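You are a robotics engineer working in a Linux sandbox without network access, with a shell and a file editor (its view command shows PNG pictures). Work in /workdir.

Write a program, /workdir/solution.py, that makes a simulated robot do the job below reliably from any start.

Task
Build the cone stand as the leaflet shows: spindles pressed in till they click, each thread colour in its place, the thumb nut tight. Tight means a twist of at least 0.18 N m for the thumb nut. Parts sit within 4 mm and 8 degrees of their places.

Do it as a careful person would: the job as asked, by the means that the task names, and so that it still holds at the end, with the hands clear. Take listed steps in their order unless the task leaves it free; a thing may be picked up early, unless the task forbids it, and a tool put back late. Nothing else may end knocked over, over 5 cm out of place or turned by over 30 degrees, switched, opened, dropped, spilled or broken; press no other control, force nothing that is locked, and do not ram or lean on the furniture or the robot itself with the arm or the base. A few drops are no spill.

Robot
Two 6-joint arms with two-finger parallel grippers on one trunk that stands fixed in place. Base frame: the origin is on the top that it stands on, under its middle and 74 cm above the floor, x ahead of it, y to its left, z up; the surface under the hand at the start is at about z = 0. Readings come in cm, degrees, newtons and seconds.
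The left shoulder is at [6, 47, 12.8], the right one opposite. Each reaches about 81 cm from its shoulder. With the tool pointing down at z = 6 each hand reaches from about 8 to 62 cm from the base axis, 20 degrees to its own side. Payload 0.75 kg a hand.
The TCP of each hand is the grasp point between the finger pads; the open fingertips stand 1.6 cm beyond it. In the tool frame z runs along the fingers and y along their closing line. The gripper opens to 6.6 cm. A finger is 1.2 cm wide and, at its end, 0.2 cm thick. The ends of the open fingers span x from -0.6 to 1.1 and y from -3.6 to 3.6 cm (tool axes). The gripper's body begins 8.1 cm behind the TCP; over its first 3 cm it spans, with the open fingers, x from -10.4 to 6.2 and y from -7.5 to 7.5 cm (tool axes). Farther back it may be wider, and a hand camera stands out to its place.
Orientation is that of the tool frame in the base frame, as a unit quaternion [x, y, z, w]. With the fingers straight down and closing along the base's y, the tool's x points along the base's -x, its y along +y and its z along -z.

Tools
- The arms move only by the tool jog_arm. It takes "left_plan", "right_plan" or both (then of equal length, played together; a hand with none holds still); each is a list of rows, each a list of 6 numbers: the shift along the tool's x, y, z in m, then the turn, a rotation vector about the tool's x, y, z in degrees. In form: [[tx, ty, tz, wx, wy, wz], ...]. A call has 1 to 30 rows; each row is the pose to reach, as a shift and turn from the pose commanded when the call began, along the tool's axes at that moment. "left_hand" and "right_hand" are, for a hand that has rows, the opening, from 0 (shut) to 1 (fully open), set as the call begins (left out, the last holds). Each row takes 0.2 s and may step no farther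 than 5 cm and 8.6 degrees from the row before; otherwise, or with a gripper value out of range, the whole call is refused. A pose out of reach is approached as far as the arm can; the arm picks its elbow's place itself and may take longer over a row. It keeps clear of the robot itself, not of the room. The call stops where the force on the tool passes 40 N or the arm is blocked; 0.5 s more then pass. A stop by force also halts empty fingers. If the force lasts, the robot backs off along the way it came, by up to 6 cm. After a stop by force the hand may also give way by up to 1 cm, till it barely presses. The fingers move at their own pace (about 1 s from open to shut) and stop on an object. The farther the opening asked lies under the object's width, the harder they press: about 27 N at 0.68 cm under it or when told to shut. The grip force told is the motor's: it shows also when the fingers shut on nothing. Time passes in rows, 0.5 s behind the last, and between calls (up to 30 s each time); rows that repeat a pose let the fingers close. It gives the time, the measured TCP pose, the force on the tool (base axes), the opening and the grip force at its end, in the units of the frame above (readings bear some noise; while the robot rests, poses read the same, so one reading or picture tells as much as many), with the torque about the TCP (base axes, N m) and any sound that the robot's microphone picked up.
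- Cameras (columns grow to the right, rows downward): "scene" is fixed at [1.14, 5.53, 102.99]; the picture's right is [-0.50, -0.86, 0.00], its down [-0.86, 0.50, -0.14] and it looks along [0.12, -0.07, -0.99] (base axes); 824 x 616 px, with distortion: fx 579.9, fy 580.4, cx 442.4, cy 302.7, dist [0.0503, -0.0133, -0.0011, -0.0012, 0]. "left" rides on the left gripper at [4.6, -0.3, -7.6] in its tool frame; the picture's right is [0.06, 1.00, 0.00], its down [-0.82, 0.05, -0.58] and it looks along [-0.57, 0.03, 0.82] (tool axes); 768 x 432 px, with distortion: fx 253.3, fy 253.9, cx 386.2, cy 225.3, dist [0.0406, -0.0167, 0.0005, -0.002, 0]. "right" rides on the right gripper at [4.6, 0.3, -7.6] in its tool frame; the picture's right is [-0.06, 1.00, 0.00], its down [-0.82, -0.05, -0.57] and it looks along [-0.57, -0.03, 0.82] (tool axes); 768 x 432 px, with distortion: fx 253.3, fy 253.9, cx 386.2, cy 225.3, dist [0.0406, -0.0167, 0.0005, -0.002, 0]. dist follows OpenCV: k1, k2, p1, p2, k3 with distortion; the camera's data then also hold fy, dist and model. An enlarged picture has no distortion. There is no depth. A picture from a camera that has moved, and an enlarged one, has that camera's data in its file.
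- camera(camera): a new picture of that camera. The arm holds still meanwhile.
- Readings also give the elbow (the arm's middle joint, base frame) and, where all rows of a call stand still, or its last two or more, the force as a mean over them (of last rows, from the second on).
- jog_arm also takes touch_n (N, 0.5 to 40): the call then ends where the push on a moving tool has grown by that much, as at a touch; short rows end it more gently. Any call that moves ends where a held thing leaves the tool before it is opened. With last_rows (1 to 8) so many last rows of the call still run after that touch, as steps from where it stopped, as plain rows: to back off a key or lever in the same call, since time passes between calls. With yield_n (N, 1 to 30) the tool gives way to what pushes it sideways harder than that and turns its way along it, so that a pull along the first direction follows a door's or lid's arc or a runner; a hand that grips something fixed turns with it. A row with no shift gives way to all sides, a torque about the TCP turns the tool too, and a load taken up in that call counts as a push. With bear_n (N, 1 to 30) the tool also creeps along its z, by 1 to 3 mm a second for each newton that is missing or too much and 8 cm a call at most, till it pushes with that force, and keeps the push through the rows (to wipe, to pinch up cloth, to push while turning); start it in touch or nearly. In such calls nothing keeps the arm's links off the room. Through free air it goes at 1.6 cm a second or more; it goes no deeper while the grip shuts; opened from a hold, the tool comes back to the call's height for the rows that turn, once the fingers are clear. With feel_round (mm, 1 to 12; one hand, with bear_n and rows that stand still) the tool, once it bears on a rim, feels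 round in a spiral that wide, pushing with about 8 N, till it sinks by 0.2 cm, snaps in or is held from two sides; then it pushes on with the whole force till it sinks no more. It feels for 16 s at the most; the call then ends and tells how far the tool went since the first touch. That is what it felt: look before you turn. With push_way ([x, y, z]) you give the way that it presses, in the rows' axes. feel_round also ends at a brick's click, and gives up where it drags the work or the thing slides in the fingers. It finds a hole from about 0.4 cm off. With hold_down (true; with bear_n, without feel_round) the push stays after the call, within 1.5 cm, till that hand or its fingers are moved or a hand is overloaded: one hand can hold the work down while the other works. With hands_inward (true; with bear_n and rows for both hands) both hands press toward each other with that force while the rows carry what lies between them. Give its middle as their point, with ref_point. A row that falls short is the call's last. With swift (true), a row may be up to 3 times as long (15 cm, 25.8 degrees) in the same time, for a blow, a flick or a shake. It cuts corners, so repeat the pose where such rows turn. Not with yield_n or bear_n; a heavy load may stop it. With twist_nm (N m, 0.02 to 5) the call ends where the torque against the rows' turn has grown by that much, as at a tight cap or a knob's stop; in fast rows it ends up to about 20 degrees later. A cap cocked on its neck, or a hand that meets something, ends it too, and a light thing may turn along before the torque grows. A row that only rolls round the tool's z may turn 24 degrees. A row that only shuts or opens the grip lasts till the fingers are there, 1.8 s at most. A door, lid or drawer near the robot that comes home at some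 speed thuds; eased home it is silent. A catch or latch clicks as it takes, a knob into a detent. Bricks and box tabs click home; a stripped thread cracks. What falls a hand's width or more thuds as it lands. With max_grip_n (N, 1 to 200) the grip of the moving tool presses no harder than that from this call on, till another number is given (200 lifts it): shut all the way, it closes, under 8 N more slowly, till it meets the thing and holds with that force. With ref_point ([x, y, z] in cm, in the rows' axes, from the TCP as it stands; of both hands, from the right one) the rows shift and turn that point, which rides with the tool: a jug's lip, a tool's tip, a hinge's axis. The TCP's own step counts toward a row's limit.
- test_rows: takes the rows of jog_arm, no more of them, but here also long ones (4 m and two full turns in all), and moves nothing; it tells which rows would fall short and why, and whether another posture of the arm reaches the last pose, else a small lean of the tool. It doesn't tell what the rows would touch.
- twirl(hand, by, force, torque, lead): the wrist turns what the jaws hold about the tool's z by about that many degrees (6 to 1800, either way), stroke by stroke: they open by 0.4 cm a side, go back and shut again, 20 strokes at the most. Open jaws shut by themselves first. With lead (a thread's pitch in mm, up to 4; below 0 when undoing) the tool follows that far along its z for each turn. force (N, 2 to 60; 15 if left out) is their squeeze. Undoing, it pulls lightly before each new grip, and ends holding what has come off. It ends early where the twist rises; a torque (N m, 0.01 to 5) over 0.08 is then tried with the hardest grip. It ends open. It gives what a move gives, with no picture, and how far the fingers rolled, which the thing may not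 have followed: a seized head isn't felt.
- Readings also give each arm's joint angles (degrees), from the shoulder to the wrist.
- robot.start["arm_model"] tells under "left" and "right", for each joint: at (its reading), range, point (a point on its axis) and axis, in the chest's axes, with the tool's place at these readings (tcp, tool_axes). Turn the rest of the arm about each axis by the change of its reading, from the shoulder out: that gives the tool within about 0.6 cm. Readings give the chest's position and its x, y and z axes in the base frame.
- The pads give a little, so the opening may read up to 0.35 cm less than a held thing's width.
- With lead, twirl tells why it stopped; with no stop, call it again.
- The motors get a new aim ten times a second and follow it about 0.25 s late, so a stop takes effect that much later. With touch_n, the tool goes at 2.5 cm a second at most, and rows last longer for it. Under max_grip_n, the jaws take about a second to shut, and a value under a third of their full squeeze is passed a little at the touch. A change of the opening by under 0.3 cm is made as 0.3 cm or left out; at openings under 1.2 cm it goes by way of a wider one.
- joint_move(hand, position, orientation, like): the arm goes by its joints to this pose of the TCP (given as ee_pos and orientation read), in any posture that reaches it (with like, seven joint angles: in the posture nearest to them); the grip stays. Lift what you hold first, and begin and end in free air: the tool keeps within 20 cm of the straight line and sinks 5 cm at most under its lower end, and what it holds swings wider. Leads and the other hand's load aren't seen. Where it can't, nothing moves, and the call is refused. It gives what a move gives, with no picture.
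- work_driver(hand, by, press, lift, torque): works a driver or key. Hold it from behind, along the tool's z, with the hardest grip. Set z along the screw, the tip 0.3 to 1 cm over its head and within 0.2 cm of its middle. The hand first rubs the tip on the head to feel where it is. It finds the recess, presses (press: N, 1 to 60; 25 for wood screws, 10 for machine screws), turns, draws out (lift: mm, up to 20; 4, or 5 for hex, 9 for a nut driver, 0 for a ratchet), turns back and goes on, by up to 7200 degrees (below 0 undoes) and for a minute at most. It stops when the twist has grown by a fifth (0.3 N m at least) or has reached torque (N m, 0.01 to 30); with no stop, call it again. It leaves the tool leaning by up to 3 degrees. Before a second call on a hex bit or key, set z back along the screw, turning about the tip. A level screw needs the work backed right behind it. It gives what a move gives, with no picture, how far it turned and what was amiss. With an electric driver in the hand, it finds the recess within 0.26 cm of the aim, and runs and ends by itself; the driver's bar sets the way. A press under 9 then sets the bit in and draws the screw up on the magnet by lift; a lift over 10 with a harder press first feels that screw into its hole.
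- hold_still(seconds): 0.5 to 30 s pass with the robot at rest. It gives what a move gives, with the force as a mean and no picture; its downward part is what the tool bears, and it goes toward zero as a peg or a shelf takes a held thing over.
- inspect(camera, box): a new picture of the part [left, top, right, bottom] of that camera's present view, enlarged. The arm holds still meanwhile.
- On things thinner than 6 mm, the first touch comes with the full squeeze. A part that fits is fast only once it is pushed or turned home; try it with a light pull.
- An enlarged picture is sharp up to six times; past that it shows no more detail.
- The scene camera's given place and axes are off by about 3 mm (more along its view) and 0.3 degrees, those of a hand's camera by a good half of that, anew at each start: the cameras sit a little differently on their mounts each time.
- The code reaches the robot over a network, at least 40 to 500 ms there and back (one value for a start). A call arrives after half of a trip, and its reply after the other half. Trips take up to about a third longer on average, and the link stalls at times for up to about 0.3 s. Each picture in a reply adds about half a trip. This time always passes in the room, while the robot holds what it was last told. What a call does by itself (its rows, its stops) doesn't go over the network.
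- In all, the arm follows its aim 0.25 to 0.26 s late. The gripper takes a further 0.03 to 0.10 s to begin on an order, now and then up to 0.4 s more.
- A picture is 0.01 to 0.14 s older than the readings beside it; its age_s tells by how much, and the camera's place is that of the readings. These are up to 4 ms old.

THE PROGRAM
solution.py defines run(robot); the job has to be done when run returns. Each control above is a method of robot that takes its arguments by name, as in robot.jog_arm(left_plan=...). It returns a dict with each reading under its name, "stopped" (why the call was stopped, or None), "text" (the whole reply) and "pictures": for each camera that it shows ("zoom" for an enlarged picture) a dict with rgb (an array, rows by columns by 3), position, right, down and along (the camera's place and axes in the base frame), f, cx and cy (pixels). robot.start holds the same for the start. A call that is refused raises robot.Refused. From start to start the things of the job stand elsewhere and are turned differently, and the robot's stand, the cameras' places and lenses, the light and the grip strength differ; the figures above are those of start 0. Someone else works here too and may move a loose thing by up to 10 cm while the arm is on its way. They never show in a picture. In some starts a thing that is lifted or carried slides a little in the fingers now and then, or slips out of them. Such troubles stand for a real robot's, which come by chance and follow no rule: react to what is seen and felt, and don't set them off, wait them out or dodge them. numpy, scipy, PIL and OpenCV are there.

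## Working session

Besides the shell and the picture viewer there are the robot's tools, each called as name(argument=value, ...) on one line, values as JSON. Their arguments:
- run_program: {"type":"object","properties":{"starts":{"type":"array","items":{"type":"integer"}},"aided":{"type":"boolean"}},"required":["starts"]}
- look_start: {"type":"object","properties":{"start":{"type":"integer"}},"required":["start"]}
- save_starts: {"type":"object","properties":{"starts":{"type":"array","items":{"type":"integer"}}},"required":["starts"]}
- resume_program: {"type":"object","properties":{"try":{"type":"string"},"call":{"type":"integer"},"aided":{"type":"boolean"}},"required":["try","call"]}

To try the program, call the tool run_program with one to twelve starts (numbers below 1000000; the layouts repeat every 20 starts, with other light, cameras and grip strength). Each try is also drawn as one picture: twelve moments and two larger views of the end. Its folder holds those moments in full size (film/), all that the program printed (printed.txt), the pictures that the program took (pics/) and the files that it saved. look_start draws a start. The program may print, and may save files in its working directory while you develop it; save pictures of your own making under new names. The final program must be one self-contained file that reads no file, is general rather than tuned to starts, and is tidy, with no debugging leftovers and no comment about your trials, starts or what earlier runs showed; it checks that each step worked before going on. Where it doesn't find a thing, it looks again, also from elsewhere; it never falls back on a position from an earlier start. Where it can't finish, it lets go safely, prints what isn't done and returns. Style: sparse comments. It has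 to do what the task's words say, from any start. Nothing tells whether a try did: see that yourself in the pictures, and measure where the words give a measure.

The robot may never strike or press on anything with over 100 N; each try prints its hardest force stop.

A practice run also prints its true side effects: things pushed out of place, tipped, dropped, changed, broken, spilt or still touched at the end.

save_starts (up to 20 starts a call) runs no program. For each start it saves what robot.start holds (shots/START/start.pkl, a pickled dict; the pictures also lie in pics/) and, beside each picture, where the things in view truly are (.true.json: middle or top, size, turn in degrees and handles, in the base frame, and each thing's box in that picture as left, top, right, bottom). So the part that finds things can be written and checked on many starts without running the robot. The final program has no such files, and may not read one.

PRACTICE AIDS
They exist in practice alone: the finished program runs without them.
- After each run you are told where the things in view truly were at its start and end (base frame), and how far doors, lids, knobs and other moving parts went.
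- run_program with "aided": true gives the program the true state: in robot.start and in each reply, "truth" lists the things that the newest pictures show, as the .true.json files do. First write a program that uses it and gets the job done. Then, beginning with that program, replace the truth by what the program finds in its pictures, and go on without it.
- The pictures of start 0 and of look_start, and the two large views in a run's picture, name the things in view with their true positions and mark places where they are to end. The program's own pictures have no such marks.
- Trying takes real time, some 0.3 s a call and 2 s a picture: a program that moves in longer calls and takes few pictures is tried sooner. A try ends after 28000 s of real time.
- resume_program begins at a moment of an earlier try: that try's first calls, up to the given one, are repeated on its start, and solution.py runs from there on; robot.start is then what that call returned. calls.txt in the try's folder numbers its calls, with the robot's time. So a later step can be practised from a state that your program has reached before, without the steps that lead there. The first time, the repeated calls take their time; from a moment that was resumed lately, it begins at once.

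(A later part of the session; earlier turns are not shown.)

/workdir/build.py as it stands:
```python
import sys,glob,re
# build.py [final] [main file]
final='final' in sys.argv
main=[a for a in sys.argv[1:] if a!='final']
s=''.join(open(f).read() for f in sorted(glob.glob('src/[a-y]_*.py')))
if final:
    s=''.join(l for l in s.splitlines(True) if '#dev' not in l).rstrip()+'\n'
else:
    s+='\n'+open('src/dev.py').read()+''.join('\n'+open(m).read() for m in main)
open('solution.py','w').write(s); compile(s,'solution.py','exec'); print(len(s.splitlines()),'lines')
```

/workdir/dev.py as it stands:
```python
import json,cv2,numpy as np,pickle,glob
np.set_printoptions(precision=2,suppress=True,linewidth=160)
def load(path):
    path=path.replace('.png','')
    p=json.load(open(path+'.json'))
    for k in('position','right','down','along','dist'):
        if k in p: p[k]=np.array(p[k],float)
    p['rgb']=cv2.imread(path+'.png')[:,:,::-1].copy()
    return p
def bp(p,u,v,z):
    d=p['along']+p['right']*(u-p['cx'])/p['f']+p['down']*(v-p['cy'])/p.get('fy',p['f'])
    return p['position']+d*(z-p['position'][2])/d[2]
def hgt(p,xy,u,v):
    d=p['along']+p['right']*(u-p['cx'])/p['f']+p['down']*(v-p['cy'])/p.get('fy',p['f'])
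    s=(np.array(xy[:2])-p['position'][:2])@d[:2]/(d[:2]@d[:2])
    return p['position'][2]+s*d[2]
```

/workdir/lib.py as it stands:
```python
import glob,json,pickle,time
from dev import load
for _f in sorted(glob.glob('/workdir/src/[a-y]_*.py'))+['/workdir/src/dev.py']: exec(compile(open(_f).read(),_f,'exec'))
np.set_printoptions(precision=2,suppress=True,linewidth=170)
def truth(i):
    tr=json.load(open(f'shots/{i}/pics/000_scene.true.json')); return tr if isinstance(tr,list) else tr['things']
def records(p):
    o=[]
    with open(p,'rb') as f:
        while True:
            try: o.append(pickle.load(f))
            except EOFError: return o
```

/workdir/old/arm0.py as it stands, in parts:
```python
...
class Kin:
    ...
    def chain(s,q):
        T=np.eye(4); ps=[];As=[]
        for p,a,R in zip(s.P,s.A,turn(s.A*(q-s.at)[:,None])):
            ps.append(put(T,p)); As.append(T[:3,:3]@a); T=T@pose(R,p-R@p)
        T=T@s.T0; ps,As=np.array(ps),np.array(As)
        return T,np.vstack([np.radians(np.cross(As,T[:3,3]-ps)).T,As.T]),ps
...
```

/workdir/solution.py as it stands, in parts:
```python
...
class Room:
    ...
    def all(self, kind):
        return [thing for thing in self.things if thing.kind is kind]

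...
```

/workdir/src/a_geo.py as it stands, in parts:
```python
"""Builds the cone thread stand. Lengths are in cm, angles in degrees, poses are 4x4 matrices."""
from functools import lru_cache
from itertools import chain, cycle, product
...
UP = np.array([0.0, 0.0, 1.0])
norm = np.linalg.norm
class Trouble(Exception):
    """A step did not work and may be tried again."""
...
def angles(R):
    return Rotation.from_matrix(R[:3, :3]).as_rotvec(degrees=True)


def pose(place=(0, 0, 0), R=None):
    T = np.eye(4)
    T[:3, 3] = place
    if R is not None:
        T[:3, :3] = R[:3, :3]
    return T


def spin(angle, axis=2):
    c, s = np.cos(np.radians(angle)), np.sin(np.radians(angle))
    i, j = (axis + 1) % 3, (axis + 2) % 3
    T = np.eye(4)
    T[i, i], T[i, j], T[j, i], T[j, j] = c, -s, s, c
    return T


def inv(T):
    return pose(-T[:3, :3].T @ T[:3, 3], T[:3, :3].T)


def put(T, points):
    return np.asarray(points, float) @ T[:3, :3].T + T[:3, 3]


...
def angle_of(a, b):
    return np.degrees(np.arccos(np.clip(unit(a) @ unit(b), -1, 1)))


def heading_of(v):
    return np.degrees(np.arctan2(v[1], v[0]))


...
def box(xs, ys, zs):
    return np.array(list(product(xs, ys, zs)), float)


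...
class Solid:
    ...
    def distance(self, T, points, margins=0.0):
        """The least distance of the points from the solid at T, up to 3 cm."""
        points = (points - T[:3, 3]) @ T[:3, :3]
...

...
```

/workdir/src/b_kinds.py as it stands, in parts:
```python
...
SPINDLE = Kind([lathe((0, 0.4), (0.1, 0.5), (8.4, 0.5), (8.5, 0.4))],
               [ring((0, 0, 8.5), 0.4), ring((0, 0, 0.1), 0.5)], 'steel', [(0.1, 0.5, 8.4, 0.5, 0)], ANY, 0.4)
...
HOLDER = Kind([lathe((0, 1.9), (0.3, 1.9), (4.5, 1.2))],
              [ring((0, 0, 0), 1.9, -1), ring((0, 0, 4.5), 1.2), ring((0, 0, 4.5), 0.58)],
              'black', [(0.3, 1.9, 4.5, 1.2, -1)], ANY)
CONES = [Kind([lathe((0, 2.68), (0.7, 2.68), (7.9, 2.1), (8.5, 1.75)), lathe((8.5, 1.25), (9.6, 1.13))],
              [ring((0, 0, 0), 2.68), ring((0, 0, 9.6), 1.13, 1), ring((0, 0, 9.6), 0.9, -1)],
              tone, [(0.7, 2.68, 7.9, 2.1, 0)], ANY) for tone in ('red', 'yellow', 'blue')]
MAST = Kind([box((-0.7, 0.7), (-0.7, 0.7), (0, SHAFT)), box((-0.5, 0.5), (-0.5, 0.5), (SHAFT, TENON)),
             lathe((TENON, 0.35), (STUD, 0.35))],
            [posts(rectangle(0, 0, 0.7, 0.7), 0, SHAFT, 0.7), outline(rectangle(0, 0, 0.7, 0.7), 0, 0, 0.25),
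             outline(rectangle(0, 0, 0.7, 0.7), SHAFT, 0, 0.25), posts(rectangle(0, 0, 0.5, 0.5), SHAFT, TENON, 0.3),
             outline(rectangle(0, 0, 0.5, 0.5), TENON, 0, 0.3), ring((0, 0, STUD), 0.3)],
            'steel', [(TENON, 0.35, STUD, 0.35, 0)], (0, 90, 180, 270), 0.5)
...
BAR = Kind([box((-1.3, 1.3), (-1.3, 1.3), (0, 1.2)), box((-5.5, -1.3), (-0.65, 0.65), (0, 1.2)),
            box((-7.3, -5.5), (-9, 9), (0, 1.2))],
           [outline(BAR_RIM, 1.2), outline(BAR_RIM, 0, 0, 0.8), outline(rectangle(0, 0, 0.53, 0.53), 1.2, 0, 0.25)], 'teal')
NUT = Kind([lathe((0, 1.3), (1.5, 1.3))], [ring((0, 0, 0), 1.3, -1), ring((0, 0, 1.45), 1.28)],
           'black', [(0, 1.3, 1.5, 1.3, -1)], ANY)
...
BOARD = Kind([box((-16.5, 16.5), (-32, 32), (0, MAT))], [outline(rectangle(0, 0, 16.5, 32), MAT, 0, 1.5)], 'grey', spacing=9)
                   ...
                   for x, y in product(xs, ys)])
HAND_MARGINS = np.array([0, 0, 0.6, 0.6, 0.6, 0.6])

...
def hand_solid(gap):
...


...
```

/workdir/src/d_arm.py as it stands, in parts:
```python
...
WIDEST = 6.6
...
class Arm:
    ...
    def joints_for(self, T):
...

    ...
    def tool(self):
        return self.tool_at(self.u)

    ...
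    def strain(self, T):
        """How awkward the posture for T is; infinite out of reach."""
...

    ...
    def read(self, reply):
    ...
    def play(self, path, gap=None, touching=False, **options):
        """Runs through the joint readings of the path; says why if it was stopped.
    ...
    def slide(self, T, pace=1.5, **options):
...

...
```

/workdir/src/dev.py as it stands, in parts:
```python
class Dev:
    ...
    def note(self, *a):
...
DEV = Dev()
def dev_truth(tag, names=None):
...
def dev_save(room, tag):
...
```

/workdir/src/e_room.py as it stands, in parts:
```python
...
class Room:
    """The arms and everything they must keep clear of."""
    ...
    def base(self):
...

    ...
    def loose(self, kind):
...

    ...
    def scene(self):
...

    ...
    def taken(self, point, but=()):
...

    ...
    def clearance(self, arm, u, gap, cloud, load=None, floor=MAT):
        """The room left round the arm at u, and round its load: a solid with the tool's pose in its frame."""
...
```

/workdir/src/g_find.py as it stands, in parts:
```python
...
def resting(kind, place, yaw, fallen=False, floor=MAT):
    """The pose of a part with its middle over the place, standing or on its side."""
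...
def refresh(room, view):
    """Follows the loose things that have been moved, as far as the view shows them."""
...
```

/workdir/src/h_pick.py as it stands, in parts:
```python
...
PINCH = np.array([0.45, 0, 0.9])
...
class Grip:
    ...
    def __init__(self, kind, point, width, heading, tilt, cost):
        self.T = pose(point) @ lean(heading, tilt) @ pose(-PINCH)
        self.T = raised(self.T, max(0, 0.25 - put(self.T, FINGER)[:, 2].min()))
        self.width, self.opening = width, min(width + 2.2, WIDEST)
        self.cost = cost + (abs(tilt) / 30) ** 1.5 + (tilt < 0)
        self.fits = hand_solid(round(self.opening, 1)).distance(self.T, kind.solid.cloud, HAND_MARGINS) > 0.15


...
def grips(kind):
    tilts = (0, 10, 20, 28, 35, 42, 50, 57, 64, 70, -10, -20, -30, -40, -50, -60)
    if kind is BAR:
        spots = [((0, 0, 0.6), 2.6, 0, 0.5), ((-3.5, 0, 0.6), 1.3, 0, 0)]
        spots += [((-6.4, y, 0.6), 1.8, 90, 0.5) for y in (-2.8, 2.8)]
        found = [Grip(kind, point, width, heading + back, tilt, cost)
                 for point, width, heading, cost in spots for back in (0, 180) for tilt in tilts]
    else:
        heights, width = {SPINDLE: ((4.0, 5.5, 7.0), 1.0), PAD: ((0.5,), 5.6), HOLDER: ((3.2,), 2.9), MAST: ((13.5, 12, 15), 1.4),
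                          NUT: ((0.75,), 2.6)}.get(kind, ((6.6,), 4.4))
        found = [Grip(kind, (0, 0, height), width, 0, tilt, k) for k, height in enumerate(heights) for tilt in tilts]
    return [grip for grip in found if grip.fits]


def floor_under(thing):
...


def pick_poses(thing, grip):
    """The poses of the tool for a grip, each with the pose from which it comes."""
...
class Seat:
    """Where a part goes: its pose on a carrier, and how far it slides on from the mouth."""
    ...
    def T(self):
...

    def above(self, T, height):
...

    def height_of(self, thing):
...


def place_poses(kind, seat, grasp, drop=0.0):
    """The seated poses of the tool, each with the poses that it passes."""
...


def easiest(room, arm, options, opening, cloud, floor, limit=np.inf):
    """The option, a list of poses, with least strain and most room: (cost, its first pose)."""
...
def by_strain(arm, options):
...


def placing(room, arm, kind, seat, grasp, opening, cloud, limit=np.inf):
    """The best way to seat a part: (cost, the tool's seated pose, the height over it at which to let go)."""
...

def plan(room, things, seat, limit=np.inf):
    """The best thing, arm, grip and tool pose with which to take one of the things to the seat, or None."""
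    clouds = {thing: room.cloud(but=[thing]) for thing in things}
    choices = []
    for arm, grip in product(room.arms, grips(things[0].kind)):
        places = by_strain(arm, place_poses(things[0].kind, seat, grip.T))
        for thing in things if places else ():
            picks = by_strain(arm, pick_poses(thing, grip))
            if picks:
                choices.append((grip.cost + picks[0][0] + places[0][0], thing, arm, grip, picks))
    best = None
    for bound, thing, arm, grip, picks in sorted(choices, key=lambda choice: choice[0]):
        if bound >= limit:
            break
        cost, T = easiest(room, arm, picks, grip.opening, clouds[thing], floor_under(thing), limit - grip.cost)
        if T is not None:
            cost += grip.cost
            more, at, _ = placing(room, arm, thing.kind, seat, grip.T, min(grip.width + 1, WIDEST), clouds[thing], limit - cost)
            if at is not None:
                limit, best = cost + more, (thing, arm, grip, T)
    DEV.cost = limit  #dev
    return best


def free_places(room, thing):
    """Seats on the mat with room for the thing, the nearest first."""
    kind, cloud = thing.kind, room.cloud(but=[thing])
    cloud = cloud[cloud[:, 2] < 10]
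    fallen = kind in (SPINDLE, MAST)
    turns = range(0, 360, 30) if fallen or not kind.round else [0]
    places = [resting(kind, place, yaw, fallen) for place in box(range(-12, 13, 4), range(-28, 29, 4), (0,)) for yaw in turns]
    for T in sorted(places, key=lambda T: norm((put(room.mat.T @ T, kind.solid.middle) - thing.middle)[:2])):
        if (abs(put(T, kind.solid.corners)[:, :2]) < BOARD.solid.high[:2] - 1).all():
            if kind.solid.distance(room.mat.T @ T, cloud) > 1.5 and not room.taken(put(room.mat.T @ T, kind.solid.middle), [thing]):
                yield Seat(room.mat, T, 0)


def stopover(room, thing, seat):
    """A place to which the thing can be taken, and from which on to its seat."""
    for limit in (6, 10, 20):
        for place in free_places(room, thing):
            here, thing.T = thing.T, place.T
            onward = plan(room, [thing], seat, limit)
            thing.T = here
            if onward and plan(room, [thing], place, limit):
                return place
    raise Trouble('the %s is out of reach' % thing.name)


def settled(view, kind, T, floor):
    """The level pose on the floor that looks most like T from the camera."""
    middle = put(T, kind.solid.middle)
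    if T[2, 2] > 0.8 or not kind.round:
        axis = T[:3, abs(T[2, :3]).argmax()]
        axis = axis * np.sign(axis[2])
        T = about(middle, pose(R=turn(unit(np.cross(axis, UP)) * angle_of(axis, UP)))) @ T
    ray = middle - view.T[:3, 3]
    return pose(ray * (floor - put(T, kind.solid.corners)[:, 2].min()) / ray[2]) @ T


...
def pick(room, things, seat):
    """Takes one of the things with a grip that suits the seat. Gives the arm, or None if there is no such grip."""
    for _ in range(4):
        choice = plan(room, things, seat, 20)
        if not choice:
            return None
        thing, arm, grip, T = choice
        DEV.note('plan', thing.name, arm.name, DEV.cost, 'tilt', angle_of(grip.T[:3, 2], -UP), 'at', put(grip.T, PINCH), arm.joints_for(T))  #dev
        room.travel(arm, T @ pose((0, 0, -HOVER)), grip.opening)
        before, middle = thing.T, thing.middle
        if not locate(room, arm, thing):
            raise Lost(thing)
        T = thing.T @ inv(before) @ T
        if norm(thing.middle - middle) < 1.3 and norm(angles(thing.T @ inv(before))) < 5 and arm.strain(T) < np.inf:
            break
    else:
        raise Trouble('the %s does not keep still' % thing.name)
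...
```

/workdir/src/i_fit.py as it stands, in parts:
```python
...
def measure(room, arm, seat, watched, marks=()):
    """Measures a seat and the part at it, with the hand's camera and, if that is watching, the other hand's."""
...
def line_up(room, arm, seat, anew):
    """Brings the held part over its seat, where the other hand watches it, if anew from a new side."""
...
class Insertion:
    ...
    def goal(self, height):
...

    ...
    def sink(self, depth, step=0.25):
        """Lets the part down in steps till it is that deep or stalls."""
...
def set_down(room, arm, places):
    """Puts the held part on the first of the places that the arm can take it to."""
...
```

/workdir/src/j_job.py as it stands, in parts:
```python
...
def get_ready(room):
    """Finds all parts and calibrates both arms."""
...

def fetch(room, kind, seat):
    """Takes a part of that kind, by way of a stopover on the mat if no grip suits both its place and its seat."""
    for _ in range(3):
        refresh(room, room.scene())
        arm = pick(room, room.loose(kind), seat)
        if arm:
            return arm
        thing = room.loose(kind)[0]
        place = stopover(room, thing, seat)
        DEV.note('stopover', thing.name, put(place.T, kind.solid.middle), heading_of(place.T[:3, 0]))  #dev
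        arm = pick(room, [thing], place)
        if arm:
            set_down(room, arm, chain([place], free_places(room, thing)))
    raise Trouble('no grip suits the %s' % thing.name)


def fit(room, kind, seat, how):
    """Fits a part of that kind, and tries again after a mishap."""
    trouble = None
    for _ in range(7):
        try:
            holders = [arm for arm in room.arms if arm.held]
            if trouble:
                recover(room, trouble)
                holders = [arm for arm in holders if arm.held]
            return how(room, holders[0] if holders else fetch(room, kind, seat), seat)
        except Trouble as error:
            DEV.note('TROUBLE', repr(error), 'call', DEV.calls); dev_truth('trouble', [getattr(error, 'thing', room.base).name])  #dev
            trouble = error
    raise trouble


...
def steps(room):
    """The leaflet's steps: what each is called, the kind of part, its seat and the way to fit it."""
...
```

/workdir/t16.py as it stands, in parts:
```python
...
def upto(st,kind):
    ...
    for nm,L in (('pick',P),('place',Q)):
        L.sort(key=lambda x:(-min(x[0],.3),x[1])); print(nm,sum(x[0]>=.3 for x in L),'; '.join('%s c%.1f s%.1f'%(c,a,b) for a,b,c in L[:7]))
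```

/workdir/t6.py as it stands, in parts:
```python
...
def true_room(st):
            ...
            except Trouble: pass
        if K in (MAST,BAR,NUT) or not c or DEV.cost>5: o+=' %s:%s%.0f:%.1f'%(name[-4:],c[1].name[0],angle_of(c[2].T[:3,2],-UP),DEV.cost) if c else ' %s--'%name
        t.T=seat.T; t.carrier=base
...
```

```bash
cd /workdir; python3 - <<'E'
def sub(f,a,b,n=1):
    s=open(f).read(); assert a in s,(f,a); open(f,'w').write(s.replace(a,b,n))
sub('src/h_pick.py','spots += [((-6.4, y, 0.6), 1.8, 90, 0.5) for y in (-2.8, 2.8)]','spots += [((-6.4, y, 0.6), 1.8, 90, abs(y) / 4) for y in (-2.8, 2.8, -6.8, 6.8)]')
sub('src/h_pick.py','MAST: ((13.5, 12, 15), 1.4)','MAST: ((13.5, 12, 15, 17), 1.4)')
E
python3 t16.py | grep -v ^place | cut -c1-330
```

```text
== 0 [11.7 -1.3  1.2] [25.7 -1.6  3.3]
pick 1 r [-6.4  6.8  1.2] h-90 t50 c0.4 s4.4; r [-6.4  6.8  1.2] h-90 t57 c-0.0 s4.7; r [-3.5  0.   1.1] h0 t20 c-0.7 s1.4; l [-6.4 -6.8  1.2] h90 t50 c-0.7 s4.2; r [-6.4  6.8  1.1] h90 t-30 c-0.7 s2.5; l [-6.4 -6.8  1.1] h-90 t-30 c-0.7 s2.4; l [-6.4 -2.8  1.2] h90 t57 c-1.0 s4.6
== 6 [12.2 -2.2  1.2] [26.2 -2.2  3.3]
pick 1 r [-6.4  6.8  1.2] h-90 t50 c0.4 s4.1; r [0.  0.  1.2] h0 t28 c0.1 s1.6; r [-6.4  6.8  1.2] h-90 t57 c-0.0 s4.5; r [-6.4  6.8  1.2] h-90 t42 c-0.1 s3.5; r [-6.4  6.8  1.1] h90 t-40 c-0.1 s2.7; l [-6.4 -6.8  1.2] h90 t50 c-0.6 s4.3; r [-3.5  0.   1.1] h0 t20 c-0.7 s1.3
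== 13 [12.2 -2.2  1.2] [26.2 -2.2  3.3]
pick 1 r [-6.4  6.8  1.2] h-90 t50 c0.4 s4.1; r [0.  0.  1.2] h0 t28 c0.1 s1.6; r [-6.4  6.8  1.2] h-90 t57 c-0.0 s4.5; r [-6.4  6.8  1.2] h-90 t42 c-0.1 s3.5; r [-6.4  6.8  1.1] h90 t-40 c-0.1 s2.7; l [-6.4 -6.8  1.2] h90 t50 c-0.6 s4.3; r [-3.5  0.   1.1] h0 t20 c-0.7 s1.3
== 17 [42.7  3.2  2. ] [33.7  2.6  3.3]
pick 0 r [ 0.  0. 17.] h0 t-30 c-0.4 s2.0; r [ 0.  0. 17.] h0 t-40 c-1.0 s1.3; r [ 0.  0. 17.] h0 t50 c-1.4 s1.0; r [ 0.  0. 15.] h0 t-30 c-1.4 s1.9; r [ 0.  0. 12.] h0 t70 c-1.5 s2.1; r [ 0.  0. 17.] h0 t42 c-1.6 s1.0; r [ 0.  0. 12.] h0 t-60 c-1.7 s0.3
== 19 [42.7 -1.8  2. ] [33.2 -2.7  3.3]
pick 5 r [ 0.  0. 17.] h0 t-60 c0.4 s0.5; r [ 0.  0. 17.] h0 t-50 c0.3 s0.9; r [ 0.  0. 17.] h0 t57 c0.3 s0.9; r [ 0.  0. 17.] h0 t64 c0.4 s1.0; r [ 0.  0. 17.] h0 t70 c0.4 s1.1; r [ 0.  0. 17.] h0 t50 c0.3 s0.9; r [ 0.  0. 15.] h0 t70 c0.2 s1.1
```

```bash
cd /workdir; python3 - <<'E'
def sub(f,a,b,n=1):
    s=open(f).read(); assert a in s,(f,a); open(f,'w').write(s.replace(a,b,n))
def cut(f,a,b,new):
    s=open(f).read(); i=s.index(a); j=s.index(b,i) if b else len(s); open(f,'w').write(s[:i]+new+s[j:])
sub('src/a_geo.py','from functools','from contextlib import contextmanager\nfrom functools')
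cut('src/h_pick.py','def stopover(','def settled','''@contextmanager
def supposing(poses):
    present = {thing: thing.T for thing in poses}
    for thing in poses:
        thing.T = poses[thing]
    yield
    for thing in poses:
        thing.T = present[thing]


def stopover(room, thing, seat, later=()):
    """A place to which the thing can be taken now, and from which to its seat when things stand as they will later."""
    places = list(free_places(room, thing))
    for limit, place in product((4, 7, 12, 20), places):
        with supposing({**dict(later), thing: place.T}):
            onward = plan(room, [thing], seat, limit)
        if onward and plan(room, [thing], place, limit):
            return place


''')
cut('src/j_job.py','def fetch(','def fit(','''def fetch(room, kind, seat, later=()):
    """Takes a part of that kind, by way of a stopover on the mat if no grip suits both its place and its seat."""
    for _ in range(3):
        refresh(room, room.scene())
        arm = pick(room, room.loose(kind), seat)
        if arm:
            return arm
        put_aside(room, room.loose(kind)[0], seat)
    raise Trouble('no grip suits the %s' % room.loose(kind)[0].name)


def put_aside(room, thing, seat, later=()):
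    place = stopover(room, thing, seat, later)
    DEV.note('stopover', thing.name, place and put(place.place, thing.kind.solid.middle), place and heading_of(place.T[:3, 0]))  #dev
    arm = place and pick(room, [thing], place)
    if not arm:
        raise Trouble('the %s is out of reach' % thing.name)
    set_down(room, arm, chain([place], free_places(room, thing)))


def hemmed_in(room, to_come):
    """The long parts that no grip will suit when their turn comes, each with its seat and the poses of things then."""
    later = {}
    for _, kind, seat, _ in to_come:
        thing = next(thing for thing in room.loose(kind) if thing not in later)
        with supposing(later):
            easy = kind not in (MAST, BAR) or plan(room, [thing], seat, 7)
            seated = seat.T
        if not easy:
            yield thing, seat, dict(later)
        later[thing] = seated


''')
E
cat > t6b.py <<'E'
from t6 import *
for st in map(int,sys.argv[1:]):
    room=true_room(st); base=room.base; o=''; t0=time.time(); os.chdir('/tmp/w')
    n=0
    for name,K,seat,how in steps(room):
        if n==6:
            for t,s,later in hemmed_in(room,list(steps(room))[6:]):
                t1=time.time(); p=stopover(room,t,s,later)
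                o+=' %s via(%.0f %.0f %.0f;%.1f %.0fs)'%(t.name[-4:],*put(p.place,t.kind.solid.middle)[:2],heading_of(p.T[:3,0]),DEV.cost,time.time()-t1) if p else ' %s STUCK'%t.name
                if p: t.T=p.T
        n+=1
        c=plan(room,room.loose(K),seat,20)
        t=c[0] if c else room.loose(K)[0]
        if K in (MAST,BAR,NUT) or not c or DEV.cost>5: o+=' %s:%s%.0f:%.1f'%(name[-4:],c[1].name[0],angle_of(c[2].T[:3,2],-UP),DEV.cost) if c else ' %s--'%name
        t.T=seat.T; t.carrier=base
    print(st,'%.0fs'%(time.time()-t0),o,flush=True); os.chdir('/workdir')
E
(OMP_NUM_THREADS=1 timeout 550 python3 t6b.py 0 1 2 3 4 5 6 7 8 9 > /tmp/a.txt 2>&1 & OMP_NUM_THREADS=1 timeout 550 python3 t6b.py 10 11 12 13 14 15 16 17 18 19 > /tmp/b.txt 2>&1; wait); cat /tmp/a.txt /tmp/b.txt
```

```text
0 10s   bar via(4 20 -150;4.6 1s) mast:r50:5.3  bar:l30:4.5  nut:l28:3.2
1 8s  mast:r50:5.4  bar:r10:3.5  nut:l50:4.9
2 14s  thread guide bar STUCK mast:r50:5.4 guide bar--  nut:l28:3.0
3 9s   bar via(4 24 30;1.2 1s) mast:r50:5.3  bar:l28:4.0  nut:l42:4.6
4 9s   bar via(4 20 -90;1.1 0s) mast:r50:5.3  bar:l28:3.5  nut:l35:3.6
5 10s   bar via(4 20 -90;4.4 2s) mast:r50:5.3  bar:l20:2.9  nut:l28:2.6
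6 10s   bar via(4 20 -90;4.3 2s) mast:r50:5.4  bar:l20:3.1  nut:l35:3.3
7 9s   bar via(4 20 -90;4.5 2s) mast:r50:5.4  bar:l20:3.0  nut:l35:3.3
8 9s   bar via(0 24 150;5.0 1s) mast:r50:5.4  bar:l20:3.4  nut:l35:3.5
9 10s   bar via(4 20 -90;4.3 2s) mast:r50:5.4  bar:l20:3.1  nut:l35:3.3
10 9s   bar via(4 24 90;0.5 1s) mast:r50:5.2  bar:l20:3.4  nut:l42:4.1
11 9s   bar via(-4 -20 30;2.7 1s) mast:r50:5.4  bar:r10:2.0  nut:l28:2.8
12 9s   bar via(4 20 -90;1.2 1s) mast:r60:5.3  bar:l28:3.5  nut:l35:4.0
13 9s   bar via(0 24 150;5.1 1s) mast:r50:5.4  bar:l20:3.1  nut:l35:3.5
14 9s  mast:r60:5.3  bar:l28:5.7  nut:l28:2.7
15 9s   bar via(4 20 -150;3.0 0s) mast:r50:5.3  bar:l0:3.4  nut:l20:2.5
16 10s   bar via(4 20 -120;4.3 2s) mast:r50:5.4  bar:l20:3.5  nut:l35:3.3
17 10s  square mast STUCK mast--  bar:l28:2.4  nut:l20:2.1
18 11s   bar via(4 20 -90;4.3 2s) lder:r64:8.8 mast:r50:5.4  bar:l20:3.1  nut:l35:3.4
19 12s  square mast STUCK mast:r57:8.9  bar:r0:5.6  nut:l42:4.4
```

```bash
cd /workdir; python3 - <<'E'
def sub(f,a,b,n=1):
    s=open(f).read(); assert a in s,(f,a); open(f,'w').write(s.replace(a,b,n))
def cut(f,a,b,new):
    s=open(f).read(); i=s.index(a); j=s.index(b,i) if b else len(s); open(f,'w').write(s[:i]+new+s[j:])
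cut('src/h_pick.py','def free_places(','@contextmanager','''def free_places(room, thing):
    """Seats on the mat with room for the thing, the roomiest and nearest first."""
    kind, cloud = thing.kind, put(inv(room.mat.T), room.cloud(but=[thing]))
    cloud = cloud[cloud[:, 2] < 3]
    fallen = kind in (SPINDLE, MAST)
    places = []
    for yaw in range(0, 360, 30) if fallen or not kind.round else [0]:
        stance = resting(kind, (0, 0), yaw, fallen)
        half = abs(put(stance, kind.solid.corners)[:, :2]).max(0)
        for place in box(range(-12, 13, 3), range(-30, 31, 3), (0,)):
            T = pose(place) @ stance
            if (abs(place[:2]) + np.minimum(half, 4) < BOARD.solid.high[:2] - 0.5).all():
                spare = kind.solid.distance(T, cloud)
                if spare > 1.5 and not room.taken(put(room.mat.T, place + 1.5 * UP), [thing]):
                    places.append((norm((put(room.mat.T, place) - thing.middle)[:2]) - 10 * spare, T))
    return [Seat(room.mat, T, 0) for _, T in sorted(places, key=lambda pair: pair[0])]


''')
sub('src/h_pick.py','places = list(free_places(room, thing))','places = free_places(room, thing)')
sub('src/j_job.py','chain([place], free_places(room, thing))','[place] + free_places(room, thing)')
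sub('src/a_geo.py','chain, ','')
sub('t6b.py','n==6','n==9'); sub('t6b.py','[6:]','[9:]')
E
(OMP_NUM_THREADS=1 timeout 550 python3 t6b.py 0 2 3 4 5 6 7 8 9 > /tmp/a.txt 2>&1 & OMP_NUM_THREADS=1 timeout 550 python3 t6b.py 10 11 12 13 15 16 17 18 19 > /tmp/b.txt 2>&1; wait); cat /tmp/a.txt /tmp/b.txt
```

```text
0 19s   bar via(-9 -27 -150;6.5 11s) mast:r50:5.3  bar:r10:2.7  nut:l28:3.2
2 22s   bar via(3 24 180;6.9 15s) mast:r50:5.4  bar:l20:3.0  nut:l28:3.0
3 8s   bar via(-9 -21 90;1.8 1s) mast:r50:5.3  bar:r28:3.5  nut:l42:4.6
4 8s   bar via(-9 -18 60;1.1 0s) mast:r50:5.3  bar:r35:3.5  nut:l35:3.6
5 25s   bar via(-9 -24 -150;6.0 17s) mast:r50:5.3  bar:r20:5.6  nut:l28:2.6
6 21s   bar via(6 21 -90;4.3 14s) mast:r50:5.4  bar:l20:3.1  nut:l35:3.3
7 10s   bar via(-9 -27 180;3.4 3s) mast:r50:5.4  bar:r10:2.8  nut:l35:3.3
8 12s   bar via(-9 -24 180;3.9 5s) mast:r50:5.4  bar:r10:2.9  nut:l35:3.5
9 11s   bar via(-9 -27 180;3.3 4s) mast:r50:5.4  bar:r10:2.8  nut:l35:3.3
10 8s   bar via(-9 -18 60;1.5 0s) mast:r50:5.2  bar:r28:3.3  nut:l42:4.1
11 8s   bar via(-9 -15 90;2.3 0s) mast:r50:5.4  bar:r28:3.1  nut:l28:2.8
12 8s   bar via(-9 -18 60;1.4 0s) mast:r60:5.3  bar:r28:3.1  nut:l35:4.0
13 10s   bar via(-9 -24 180;4.0 3s) mast:r50:5.4  bar:r10:2.9  nut:l35:3.5
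15 10s   bar via(3 24 0;2.3 3s) mast:r50:5.3  bar:l10:1.3  nut:l20:2.5
16 14s   bar via(-6 -27 150;3.0 7s) mast:r50:5.4  bar:r0:3.4  nut:l35:3.3
17 60s  square mast STUCK mast--  bar:l28:2.4  nut:l20:2.1
18 8s  lder:r64:8.8  bar via(-9 -12 90;2.1 1s) mast:r50:5.4  bar:r28:3.0  nut:l35:3.4
19 43s  mast via(-9 -24 180;11.2 35s) mast:r57:3.8  bar:r0:5.6  nut:l42:4.4
```

```bash
cd /workdir; cat > t17.py <<'E'
from t16 import *
K=MAST
for st,stage in ((17,SPINDLE),(17,HOLDER),(17,CONES[1]),(19,CONES[1])):
    room,_=upto(st,stage); t=room.loose(K)[0]; cloud=room.cloud(but=[t]); print('==',st,t.middle,room.base.middle)
    P=[]
    for arm,g in product(room.arms,grips(K)):
        tag='%s %.0f t%.0f'%(arm.name[0],put(g.T,PINCH)[2],angle_of(g.T[:3,2],-UP)*np.sign(g.T[2,0]*-1+1e-9))
        for s,poses in by_strain(arm,pick_poses(t,g)):
            c=[room.clearance(arm,arm.joints_for(T),g.opening,cloud,floor=.6) for T in poses]
            T=poses[int(np.argmin(c))]; hand=hand_solid(round(g.opening,1))
            who=min(room.things,key=lambda o: hand.distance(T,put(o.T,o.kind.solid.cloud),HAND_MARGINS) if o is not t else 9)
            P.append((min(c),s,tag+' '+who.name[-5:]+str(np.argmin(c))))
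    P.sort(key=lambda x:(-min(x[0],.5),x[1])); print(sum(x[0]>=.3 for x in P),'; '.join('%s c%.1f s%.1f'%(c,a,b) for a,b,c in P[:9]))
E
python3 t17.py
```

```text
== 17 [42.7  3.2  2. ] [33.7  2.6  3.3]
0 r 15 t70  base0 c0.2 s1.2; r 15 t-60  base0 c0.1 s0.3; r 17 t-60  base0 c0.1 s0.4; r 14 t70  base0 c0.1 s1.5; r 14 t-60  base0 c0.0 s0.3; r 15 t-50  base0 c0.0 s0.7; r 12 t70  base0 c0.0 s2.1; r 14 t64  base0 c0.0 s1.2; r 12 t64  base0 c-0.0 s1.3
== 17 [42.7  3.2  2. ] [33.7  2.6  3.3]
0 r 12 t70  base0 c0.0 s2.1; r 17 t-50 indle0 c-0.2 s0.7; r 17 t-60 indle0 c-0.4 s0.4; r 12 t-60 indle0 c-0.5 s0.3; r 12 t64 indle0 c-0.7 s1.3; r 14 t70 indle0 c-0.9 s1.5; r 15 t70 indle0 c-1.0 s1.2; r 15 t64 indle0 c-1.0 s1.2; r 15 t-60 indle0 c-1.0 s0.3
== 17 [42.7  3.2  2. ] [33.7  2.6  3.3]
0 r 12 t70  base0 c0.0 s2.1; r 17 t-50 indle0 c-0.2 s0.7; r 17 t-60 indle0 c-0.4 s0.4; r 12 t-60 indle0 c-0.5 s0.3; r 12 t64 indle0 c-0.7 s1.3; r 14 t70 indle0 c-0.9 s1.5; r 15 t70 indle0 c-1.0 s1.2; r 15 t64 indle0 c-1.0 s1.2; r 15 t-60 indle0 c-1.0 s0.3
== 19 [42.7 -1.8  2. ] [33.2 -2.7  3.3]
1 r 17 t-60  base0 c0.4 s0.5; r 15 t-60  base0 c0.1 s0.4; r 14 t-50  base0 c0.0 s0.8; r 14 t-60  base0 c-0.2 s0.4; r 12 t-50  base0 c-0.3 s0.7; r 12 t70  base0 c-0.3 s1.2; r 12 t-60  base0 c-0.3 s0.4; r 12 t64  cone0 c-0.3 s1.1; r 14 t70  cone0 c-0.4 s1.2
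```

```bash
cd /workdir; python3 - <<'E'
def sub(f,a,b,n=1):
    s=open(f).read(); assert a in s,(f,a); open(f,'w').write(s.replace(a,b,n))
def cut(f,a,b,new):
    s=open(f).read(); i=s.index(a); j=s.index(b,i) if b else len(s); open(f,'w').write(s[:i]+new+s[j:])
sub('src/h_pick.py','''        self.width, self.opening = width, min(width + 2.2, WIDEST)
        self.cost = cost + (abs(tilt) / 30) ** 1.5 + (tilt < 0)
        self.fits = hand_solid(round(self.opening, 1))''','''        self.width, self.cost = width, cost + (abs(tilt) / 30) ** 1.5 + (tilt < 0)
        self.openings = {min(width + 1.3, WIDEST): 1.5, min(width + 2.2, WIDEST): 0}
        self.fits = hand_solid(round(max(self.openings), 1))''')
cut('src/h_pick.py','def plan(','def free_places','''def plan(room, things, seat, limit):
    """The best thing, arm, grip, opening and tool pose with which to take one of the things to the seat, or None."""
    kind, clouds = things[0].kind, {thing: room.cloud(but=[thing]) for thing in things}
    choices = []
    for arm, grip in product(room.arms, [grip for grip in grips(kind) if grip.cost < limit]):
        places = by_strain(arm, place_poses(kind, seat, grip.T))
        for thing in things if places else ():
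            picks = by_strain(arm, pick_poses(thing, grip))
            for opening, extra in grip.openings.items() if picks else ():
                choices.append((grip.cost + extra + picks[0][0] + places[0][0], thing, arm, grip, opening, picks))
    best = None
    for bound, thing, arm, grip, opening, picks in sorted(choices, key=lambda choice: choice[0]):
        if bound >= limit:
            break
        cost = grip.cost + grip.openings[opening]
        more, T = easiest(room, arm, picks, opening, clouds[thing], floor_under(thing), limit - cost)
        if T is not None:
            cost += more
            more, at, _ = placing(room, arm, kind, seat, grip.T, min(grip.width + 1, WIDEST), clouds[thing], limit - cost)
            if at is not None:
                limit, best = cost + more, (thing, arm, grip, opening, T)
    DEV.cost = limit  #dev
    return best


''')
sub('src/h_pick.py','thing, arm, grip, T = choice','thing, arm, grip, opening, T = choice')
sub('src/h_pick.py','grip.opening)','opening)',5)
sub('src/h_pick.py','''    for limit, place in product((4, 7, 12, 20), places):
        with supposing({**dict(later), thing: place.T}):
            onward = plan(room, [thing], seat, limit)
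        if onward and plan(room, [thing], place, limit):
            return place
''','''    for limit, place in [(5, place) for place in places[:60:2]] + list(product((9, 20), places)):
        with supposing({**dict(later), thing: place.T}):
            onward = plan(room, [thing], seat, limit)
        if onward and plan(room, [thing], place, limit):
            return place
''')
sub('src/j_job.py','plan(room, [thing], seat, 7)','plan(room, [thing], seat, 8)')
E
(OMP_NUM_THREADS=1 timeout 550 python3 t6b.py 0 2 5 6 1 14 > /tmp/a.txt 2>&1 & OMP_NUM_THREADS=1 timeout 550 python3 t6b.py 17 19 18 3 > /tmp/b.txt 2>&1; wait); cat /tmp/a.txt /tmp/b.txt
```

```text
0 9s   bar via(6 24 -90;4.4 1s) mast:r50:5.3  bar:l20:3.0  nut:l28:3.2
2 14s   bar via(3 24 180;6.9 7s) mast:r50:5.4  bar:l20:3.0  nut:l28:3.0
5 9s   bar via(3 24 180;4.8 2s) mast:r50:5.3  bar:l20:2.9  nut:l28:2.6
6 9s   bar via(3 24 0;4.4 1s) mast:r50:5.4  bar:l20:2.0  nut:l35:3.3
1 7s  mast:r50:5.4  bar:r10:3.5  nut:l50:4.9
14 8s  mast:r60:5.3  bar:l28:5.7  nut:l28:2.7
17 45s  square mast STUCK mast--  bar:l28:2.4  nut:l20:2.1
19 8s  mast:r57:7.7  bar:r0:5.6  nut:l42:4.4
18 9s  lder:r64:8.8  bar via(-9 -21 -150;3.5 1s) mast:r50:5.4  bar:r0:3.6  nut:l35:3.4
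3 8s   bar via(-9 -21 90;1.8 1s) mast:r50:5.3  bar:r28:3.5  nut:l42:4.6
```

```bash
cd /workdir; sed -i 's/g\.opening/min(g.openings)/g; s/,(19,CONES\[1\]))/)/' t17.py; python3 t17.py; cat > t18.py <<'E'
from t16 import *
room,_=upto(17,CONES[1]); t=room.loose(MAST)[0]; seat=list(steps(room))[12][2]
pl=free_places(room,t); print(len(pl))
for p in pl[:12]:
    a=plan(room,[t],p,30); ca=DEV.cost
    with supposing({t:p.T}): b=plan(room,[t],seat,30)
    print(put(p.place,MAST.solid.middle),heading_of(p.T[:3,2]),ca,DEV.cost)
E
python3 t18.py
```

```text
== 17 [42.7  3.2  2. ] [33.7  2.6  3.3]
12 r 15 t70  base0 c0.5 s1.2; r 14 t70  base0 c0.5 s1.5; r 15 t-60  base0 c0.5 s0.3; r 12 t70  base0 c0.4 s2.1; r 14 t64  base0 c0.4 s1.2; r 12 t64  base0 c0.4 s1.3; r 14 t-60  base0 c0.4 s0.3; r 12 t-60  base0 c0.4 s0.3; r 17 t-60  base0 c0.4 s0.4
== 17 [42.7  3.2  2. ] [33.7  2.6  3.3]
1 r 12 t70 indle0 c0.4 s2.1; r 17 t-50 indle0 c-0.2 s0.7; r 17 t-60 indle0 c-0.4 s0.4; r 12 t-60 indle0 c-0.5 s0.3; r 12 t64 indle0 c-0.7 s1.3; r 14 t70 indle0 c-0.9 s1.5; r 15 t70 indle0 c-1.0 s1.2; r 15 t64 indle0 c-1.0 s1.2; r 15 t-60 indle0 c-1.0 s0.3
== 17 [42.7  3.2  2. ] [33.7  2.6  3.3]
0 r 12 t70 older0 c0.3 s2.1; r 17 t-50 indle0 c-0.2 s0.7; r 17 t-60 indle0 c-0.4 s0.4; r 12 t-60 indle0 c-0.5 s0.3; r 12 t64 indle0 c-0.7 s1.3; r 14 t70 indle0 c-0.9 s1.5; r 15 t70 indle0 c-1.0 s1.2; r 15 t64 indle0 c-1.0 s1.2; r 15 t-60 indle0 c-1.0 s0.3
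94
[ 9.  24.   1.3] -3.508354649267438e-15 30 3.9554302026185635
[ 9.  24.   1.3] 29.999999999999993 30 4.081892086941368
[ 9.  24.   1.3] 180.0 30 5.922914641426256
[ 9.  24.   1.3] -149.99999999999997 30 5.536711499414214
[ 9.  24.   1.3] -60.00000000000001 30 5.001400668220626
[ 9.  27.   1.3] -3.508354649267438e-15 30 3.9410665016792494
[ 9.  27.   1.3] 29.999999999999993 30 4.055456455070607
[ 9.  27.   1.3] 180.0 30 6.028998147497204
[ 9.  27.   1.3] -149.99999999999997 30 5.577426007843421
[ 6.  27.   1.3] -30.00000000000001 30 6.033502019420851
[ 6.  27.   1.3] 60.00000000000001 30 4.22147430273191
[ 6.  27.   1.3] 149.99999999999997 30 30
```

```bash
cd /workdir; python3 - <<'E'
def sub(f,a,b,n=1):
    s=open(f).read(); assert a in s,(f,a); open(f,'w').write(s.replace(a,b,n))
sub('src/b_kinds.py','HAND_MARGINS = np.array([0, 0, 0.6, 0.6, 0.6, 0.6])','HAND_MARGINS = np.array([0, 0, 0.25, 0.4, 0.6, 0.6])')
sub('src/h_pick.py','64, 70, -10, -20, -30, -40, -50, -60)','64, 70, -10, -20, -30, -40, -50, -60) + (78, 86, -70, -80) * (kind is MAST)')
E
python3 t17.py | cut -c1-300; python3 t6b.py 17 19
```

```text
== 17 [42.7  3.2  2. ] [33.7  2.6  3.3]
26 r 15 t-70  base0 c0.6 s0.3; r 15 t78  base0 c0.6 s2.1; r 15 t-80  base0 c0.6 s2.3; r 14 t78  base0 c0.5 s3.3; r 14 t-80  base0 c0.5 s4.9; r 15 t86  base0 c0.6 s6.3; r 12 t78  base0 c0.5 s5.7; r 15 t70  base0 c0.5 s1.2; r 14 t-70  base0 c0.5 s0.7
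== 17 [42.7  3.2  2. ] [33.7  2.6  3.3]
6 r 14 t78  base0 c0.5 s3.3; r 14 t-80  base0 c0.5 s4.9; r 12 t78  base0 c0.5 s5.7; r 12 t-70  base0 c0.4 s1.6; r 12 t70  base0 c0.4 s2.1; r 15 t-80 indle0 c0.3 s2.3; r 15 t86 indle0 c0.3 s6.3; r 17 t86 indle0 c0.3 s3.1; r 14 t-70 indle0 c0.2 s0.7
== 17 [42.7  3.2  2. ] [33.7  2.6  3.3]
6 r 14 t78  base0 c0.5 s3.3; r 14 t-80  base0 c0.5 s4.9; r 12 t78  base0 c0.5 s5.7; r 12 t-70  base0 c0.4 s1.6; r 12 t70  base0 c0.4 s2.1; r 15 t-80 indle0 c0.3 s2.3; r 15 t86 indle0 c0.3 s6.3; r 17 t86 indle0 c0.3 s3.1; r 14 t-70 indle0 c0.2 s0.7
17 38s  mast via(-9 -18 -150;14.0 30s) mast:r86:10.8  bar:l28:2.4  nut:l20:2.1
19 8s  mast:r57:7.7  bar:r0:5.1  nut:l42:4.4
```

```bash
cd /workdir; python3 - <<'E'
def sub(f,a,b,n=1):
    s=open(f).read(); assert a in s,(f,a); open(f,'w').write(s.replace(a,b,n))
def cut(f,a,b,new):
    s=open(f).read(); i=s.index(a); j=s.index(b,i) if b else len(s); open(f,'w').write(s[:i]+new+s[j:])
sub('src/h_pick.py','''"""The best thing, arm, grip, opening and tool pose with which to take one of the things to the seat, or None."""''','''"""The best way under the limit to take one of the things to the seat: its cost and (thing, arm, grip, opening, pose)."""''')
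sub('src/h_pick.py','''    DEV.cost = limit  #dev
    return best
''','''    return limit, best
''')
cut('src/h_pick.py','    for limit, place in [(5','def settled','''    best = 30, None
    for batch in (places[k::len(places) // 30 + 1] for k in range(len(places) // 30 + 1)):
        onward = []
        for place in batch:
            with supposing({**dict(later), thing: place.T}):
                onward.append(plan(room, [thing], seat, 12)[0])
        for k in np.argsort(np.floor(onward), kind='stable')[:sum(np.array(onward) < 12)][:12]:
            cost, way = plan(room, [thing], batch[k], best[0] - onward[k] - 1)
            if way:
                best = cost + onward[k], batch[k]
        if best[1]:
            DEV.cost = best[0]  #dev
            return best[1]


''')
sub('src/h_pick.py','choice = plan(room, things, seat, 20)','cost, choice = plan(room, things, seat, 20)')
sub('src/h_pick.py','arm.name, DEV.cost,','arm.name, cost, opening,')
sub('src/j_job.py','plan(room, [thing], seat, 8)','plan(room, [thing], seat, 8)[1]')
sub('t6b.py','c=plan(','DEV.cost,c=plan(')
E
(OMP_NUM_THREADS=1 timeout 550 python3 t6b.py 0 2 5  > /tmp/a.txt 2>&1 & OMP_NUM_THREADS=1 timeout 550 python3 t6b.py 17 18 3 > /tmp/b.txt 2>&1; wait); cat /tmp/a.txt /tmp/b.txt
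cat > m_top.py <<'E'
def nut_truth(arm, tag):
    tr = arm.reply.get('truth') or []
    o = []
    for t in tr:
        if t['name'] in ('thumb nut', 'cone stand base', 'thread guide bar'): o += [t['name'][-3:], t['centre'], t['yaw'], t['tilt']]
    DEV.note(tag, *o, 'tcp', arm.tool[:3, 3], 'F', arm.force, 'Tq', np.array(arm.reply[arm.name + '_ft_torque']), 'gap', arm.gap)

def screw_on(room, arm, seat):
    ins = line_up(room, arm, seat, False); nut = arm.held
    DEV.note('mast', seat.carrier.T[:3, 3], angles(seat.carrier.T))
    arm.slide(ins.goal(0.8), 0.6); ins.sink(0.6); nut_truth(arm, 'on')
    measure(room, arm, seat, ins.watched); DEV.note('height', ins.height, put(inv(seat.T), nut.T[:3, 3])); dev_truth('on', ['nut', 'mast', 'bar'])
    dev_save(room, 'nut')
    cloud = room.cloud(arm, [nut]); grasp = ins.turned @ arm.grasp
    def at(a, h): return seat.above(seat.T @ spin(a) @ grasp, h)
    def ok(a): return arm.strain(at(a, 1)) < 4 and room.clearance(arm, arm.joints_for(at(a, 0)), 3.6, cloud) > -0.1
    lo = hi = 0
    while lo > -60 and ok(lo - 5): lo -= 5
    while hi < 60 and ok(hi + 5): hi += 5
    DEV.note('range', lo, hi)
    h = seat.height_of(nut) - 0.15; a0 = 0
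    for k in range(14):
        path = [arm.joints_for(at(a, h)) for a in np.linspace(a0, lo, int((a0 - lo) / 6) + 2)]
        arm.play([path[0]] * 4 + path + path[-1:], 0, max_grip_n=15); nut_truth(arm, 'turned %d' % k)
        arm.held = None
        path = [arm.joints_for(at(a, h)) for a in np.linspace(lo, hi, int((hi - lo) / 7) + 2)]
        arm.play([path[0]] * 3 + path + path[-1:], 3.7); a0 = hi; nut.carrier = room.base
        if k % 2 == 0:
            sh = measure(room, arm, seat, ins.watched, [nut]); DEV.note('   nut', sh[nut], put(inv(seat.T), nut.T[:3, 3])); h = max(seat.height_of(nut) - 0.2, 0)
    arm.slide(arm.tool @ pose((0, 0, -4)))

@dev_guard
def run(robot):
    room = Room(robot); DEV.note('missing', get_ready(room)); dev_save(room, 'ready')
    for name, kind, seat, how in list(steps(room))[12:]:
        fit(room, kind, seat, how); dev_save(room, name[-3:] + 'done')
E
python3 build.py m_top.py
```

```text
0 11s   bar via(9 27 30;6.2 3s) mast:r50:4.5  bar:l20:1.7  nut:l28:3.2
2 11s   bar via(-9 -27 180;8.7 3s) mast:r50:4.5  bar:r10:2.8  nut:l28:3.0
5 11s   bar via(6 24 90;6.7 3s) mast:r50:4.4  bar:l20:1.9  nut:l28:2.6
17 12s  mast via(-9 -24 180;13.6 5s) mast:r57:3.9  bar:l28:2.4  nut:l20:2.1
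18 10s  lder:r64:8.8  bar via(6 27 30;6.3 3s) mast:r50:4.5  bar:l20:1.9  nut:l35:3.4
3 9s   bar via(-9 -27 -120;3.6 2s) mast:r50:4.4  bar:r20:3.3  nut:l42:4.6
1760 lines
```

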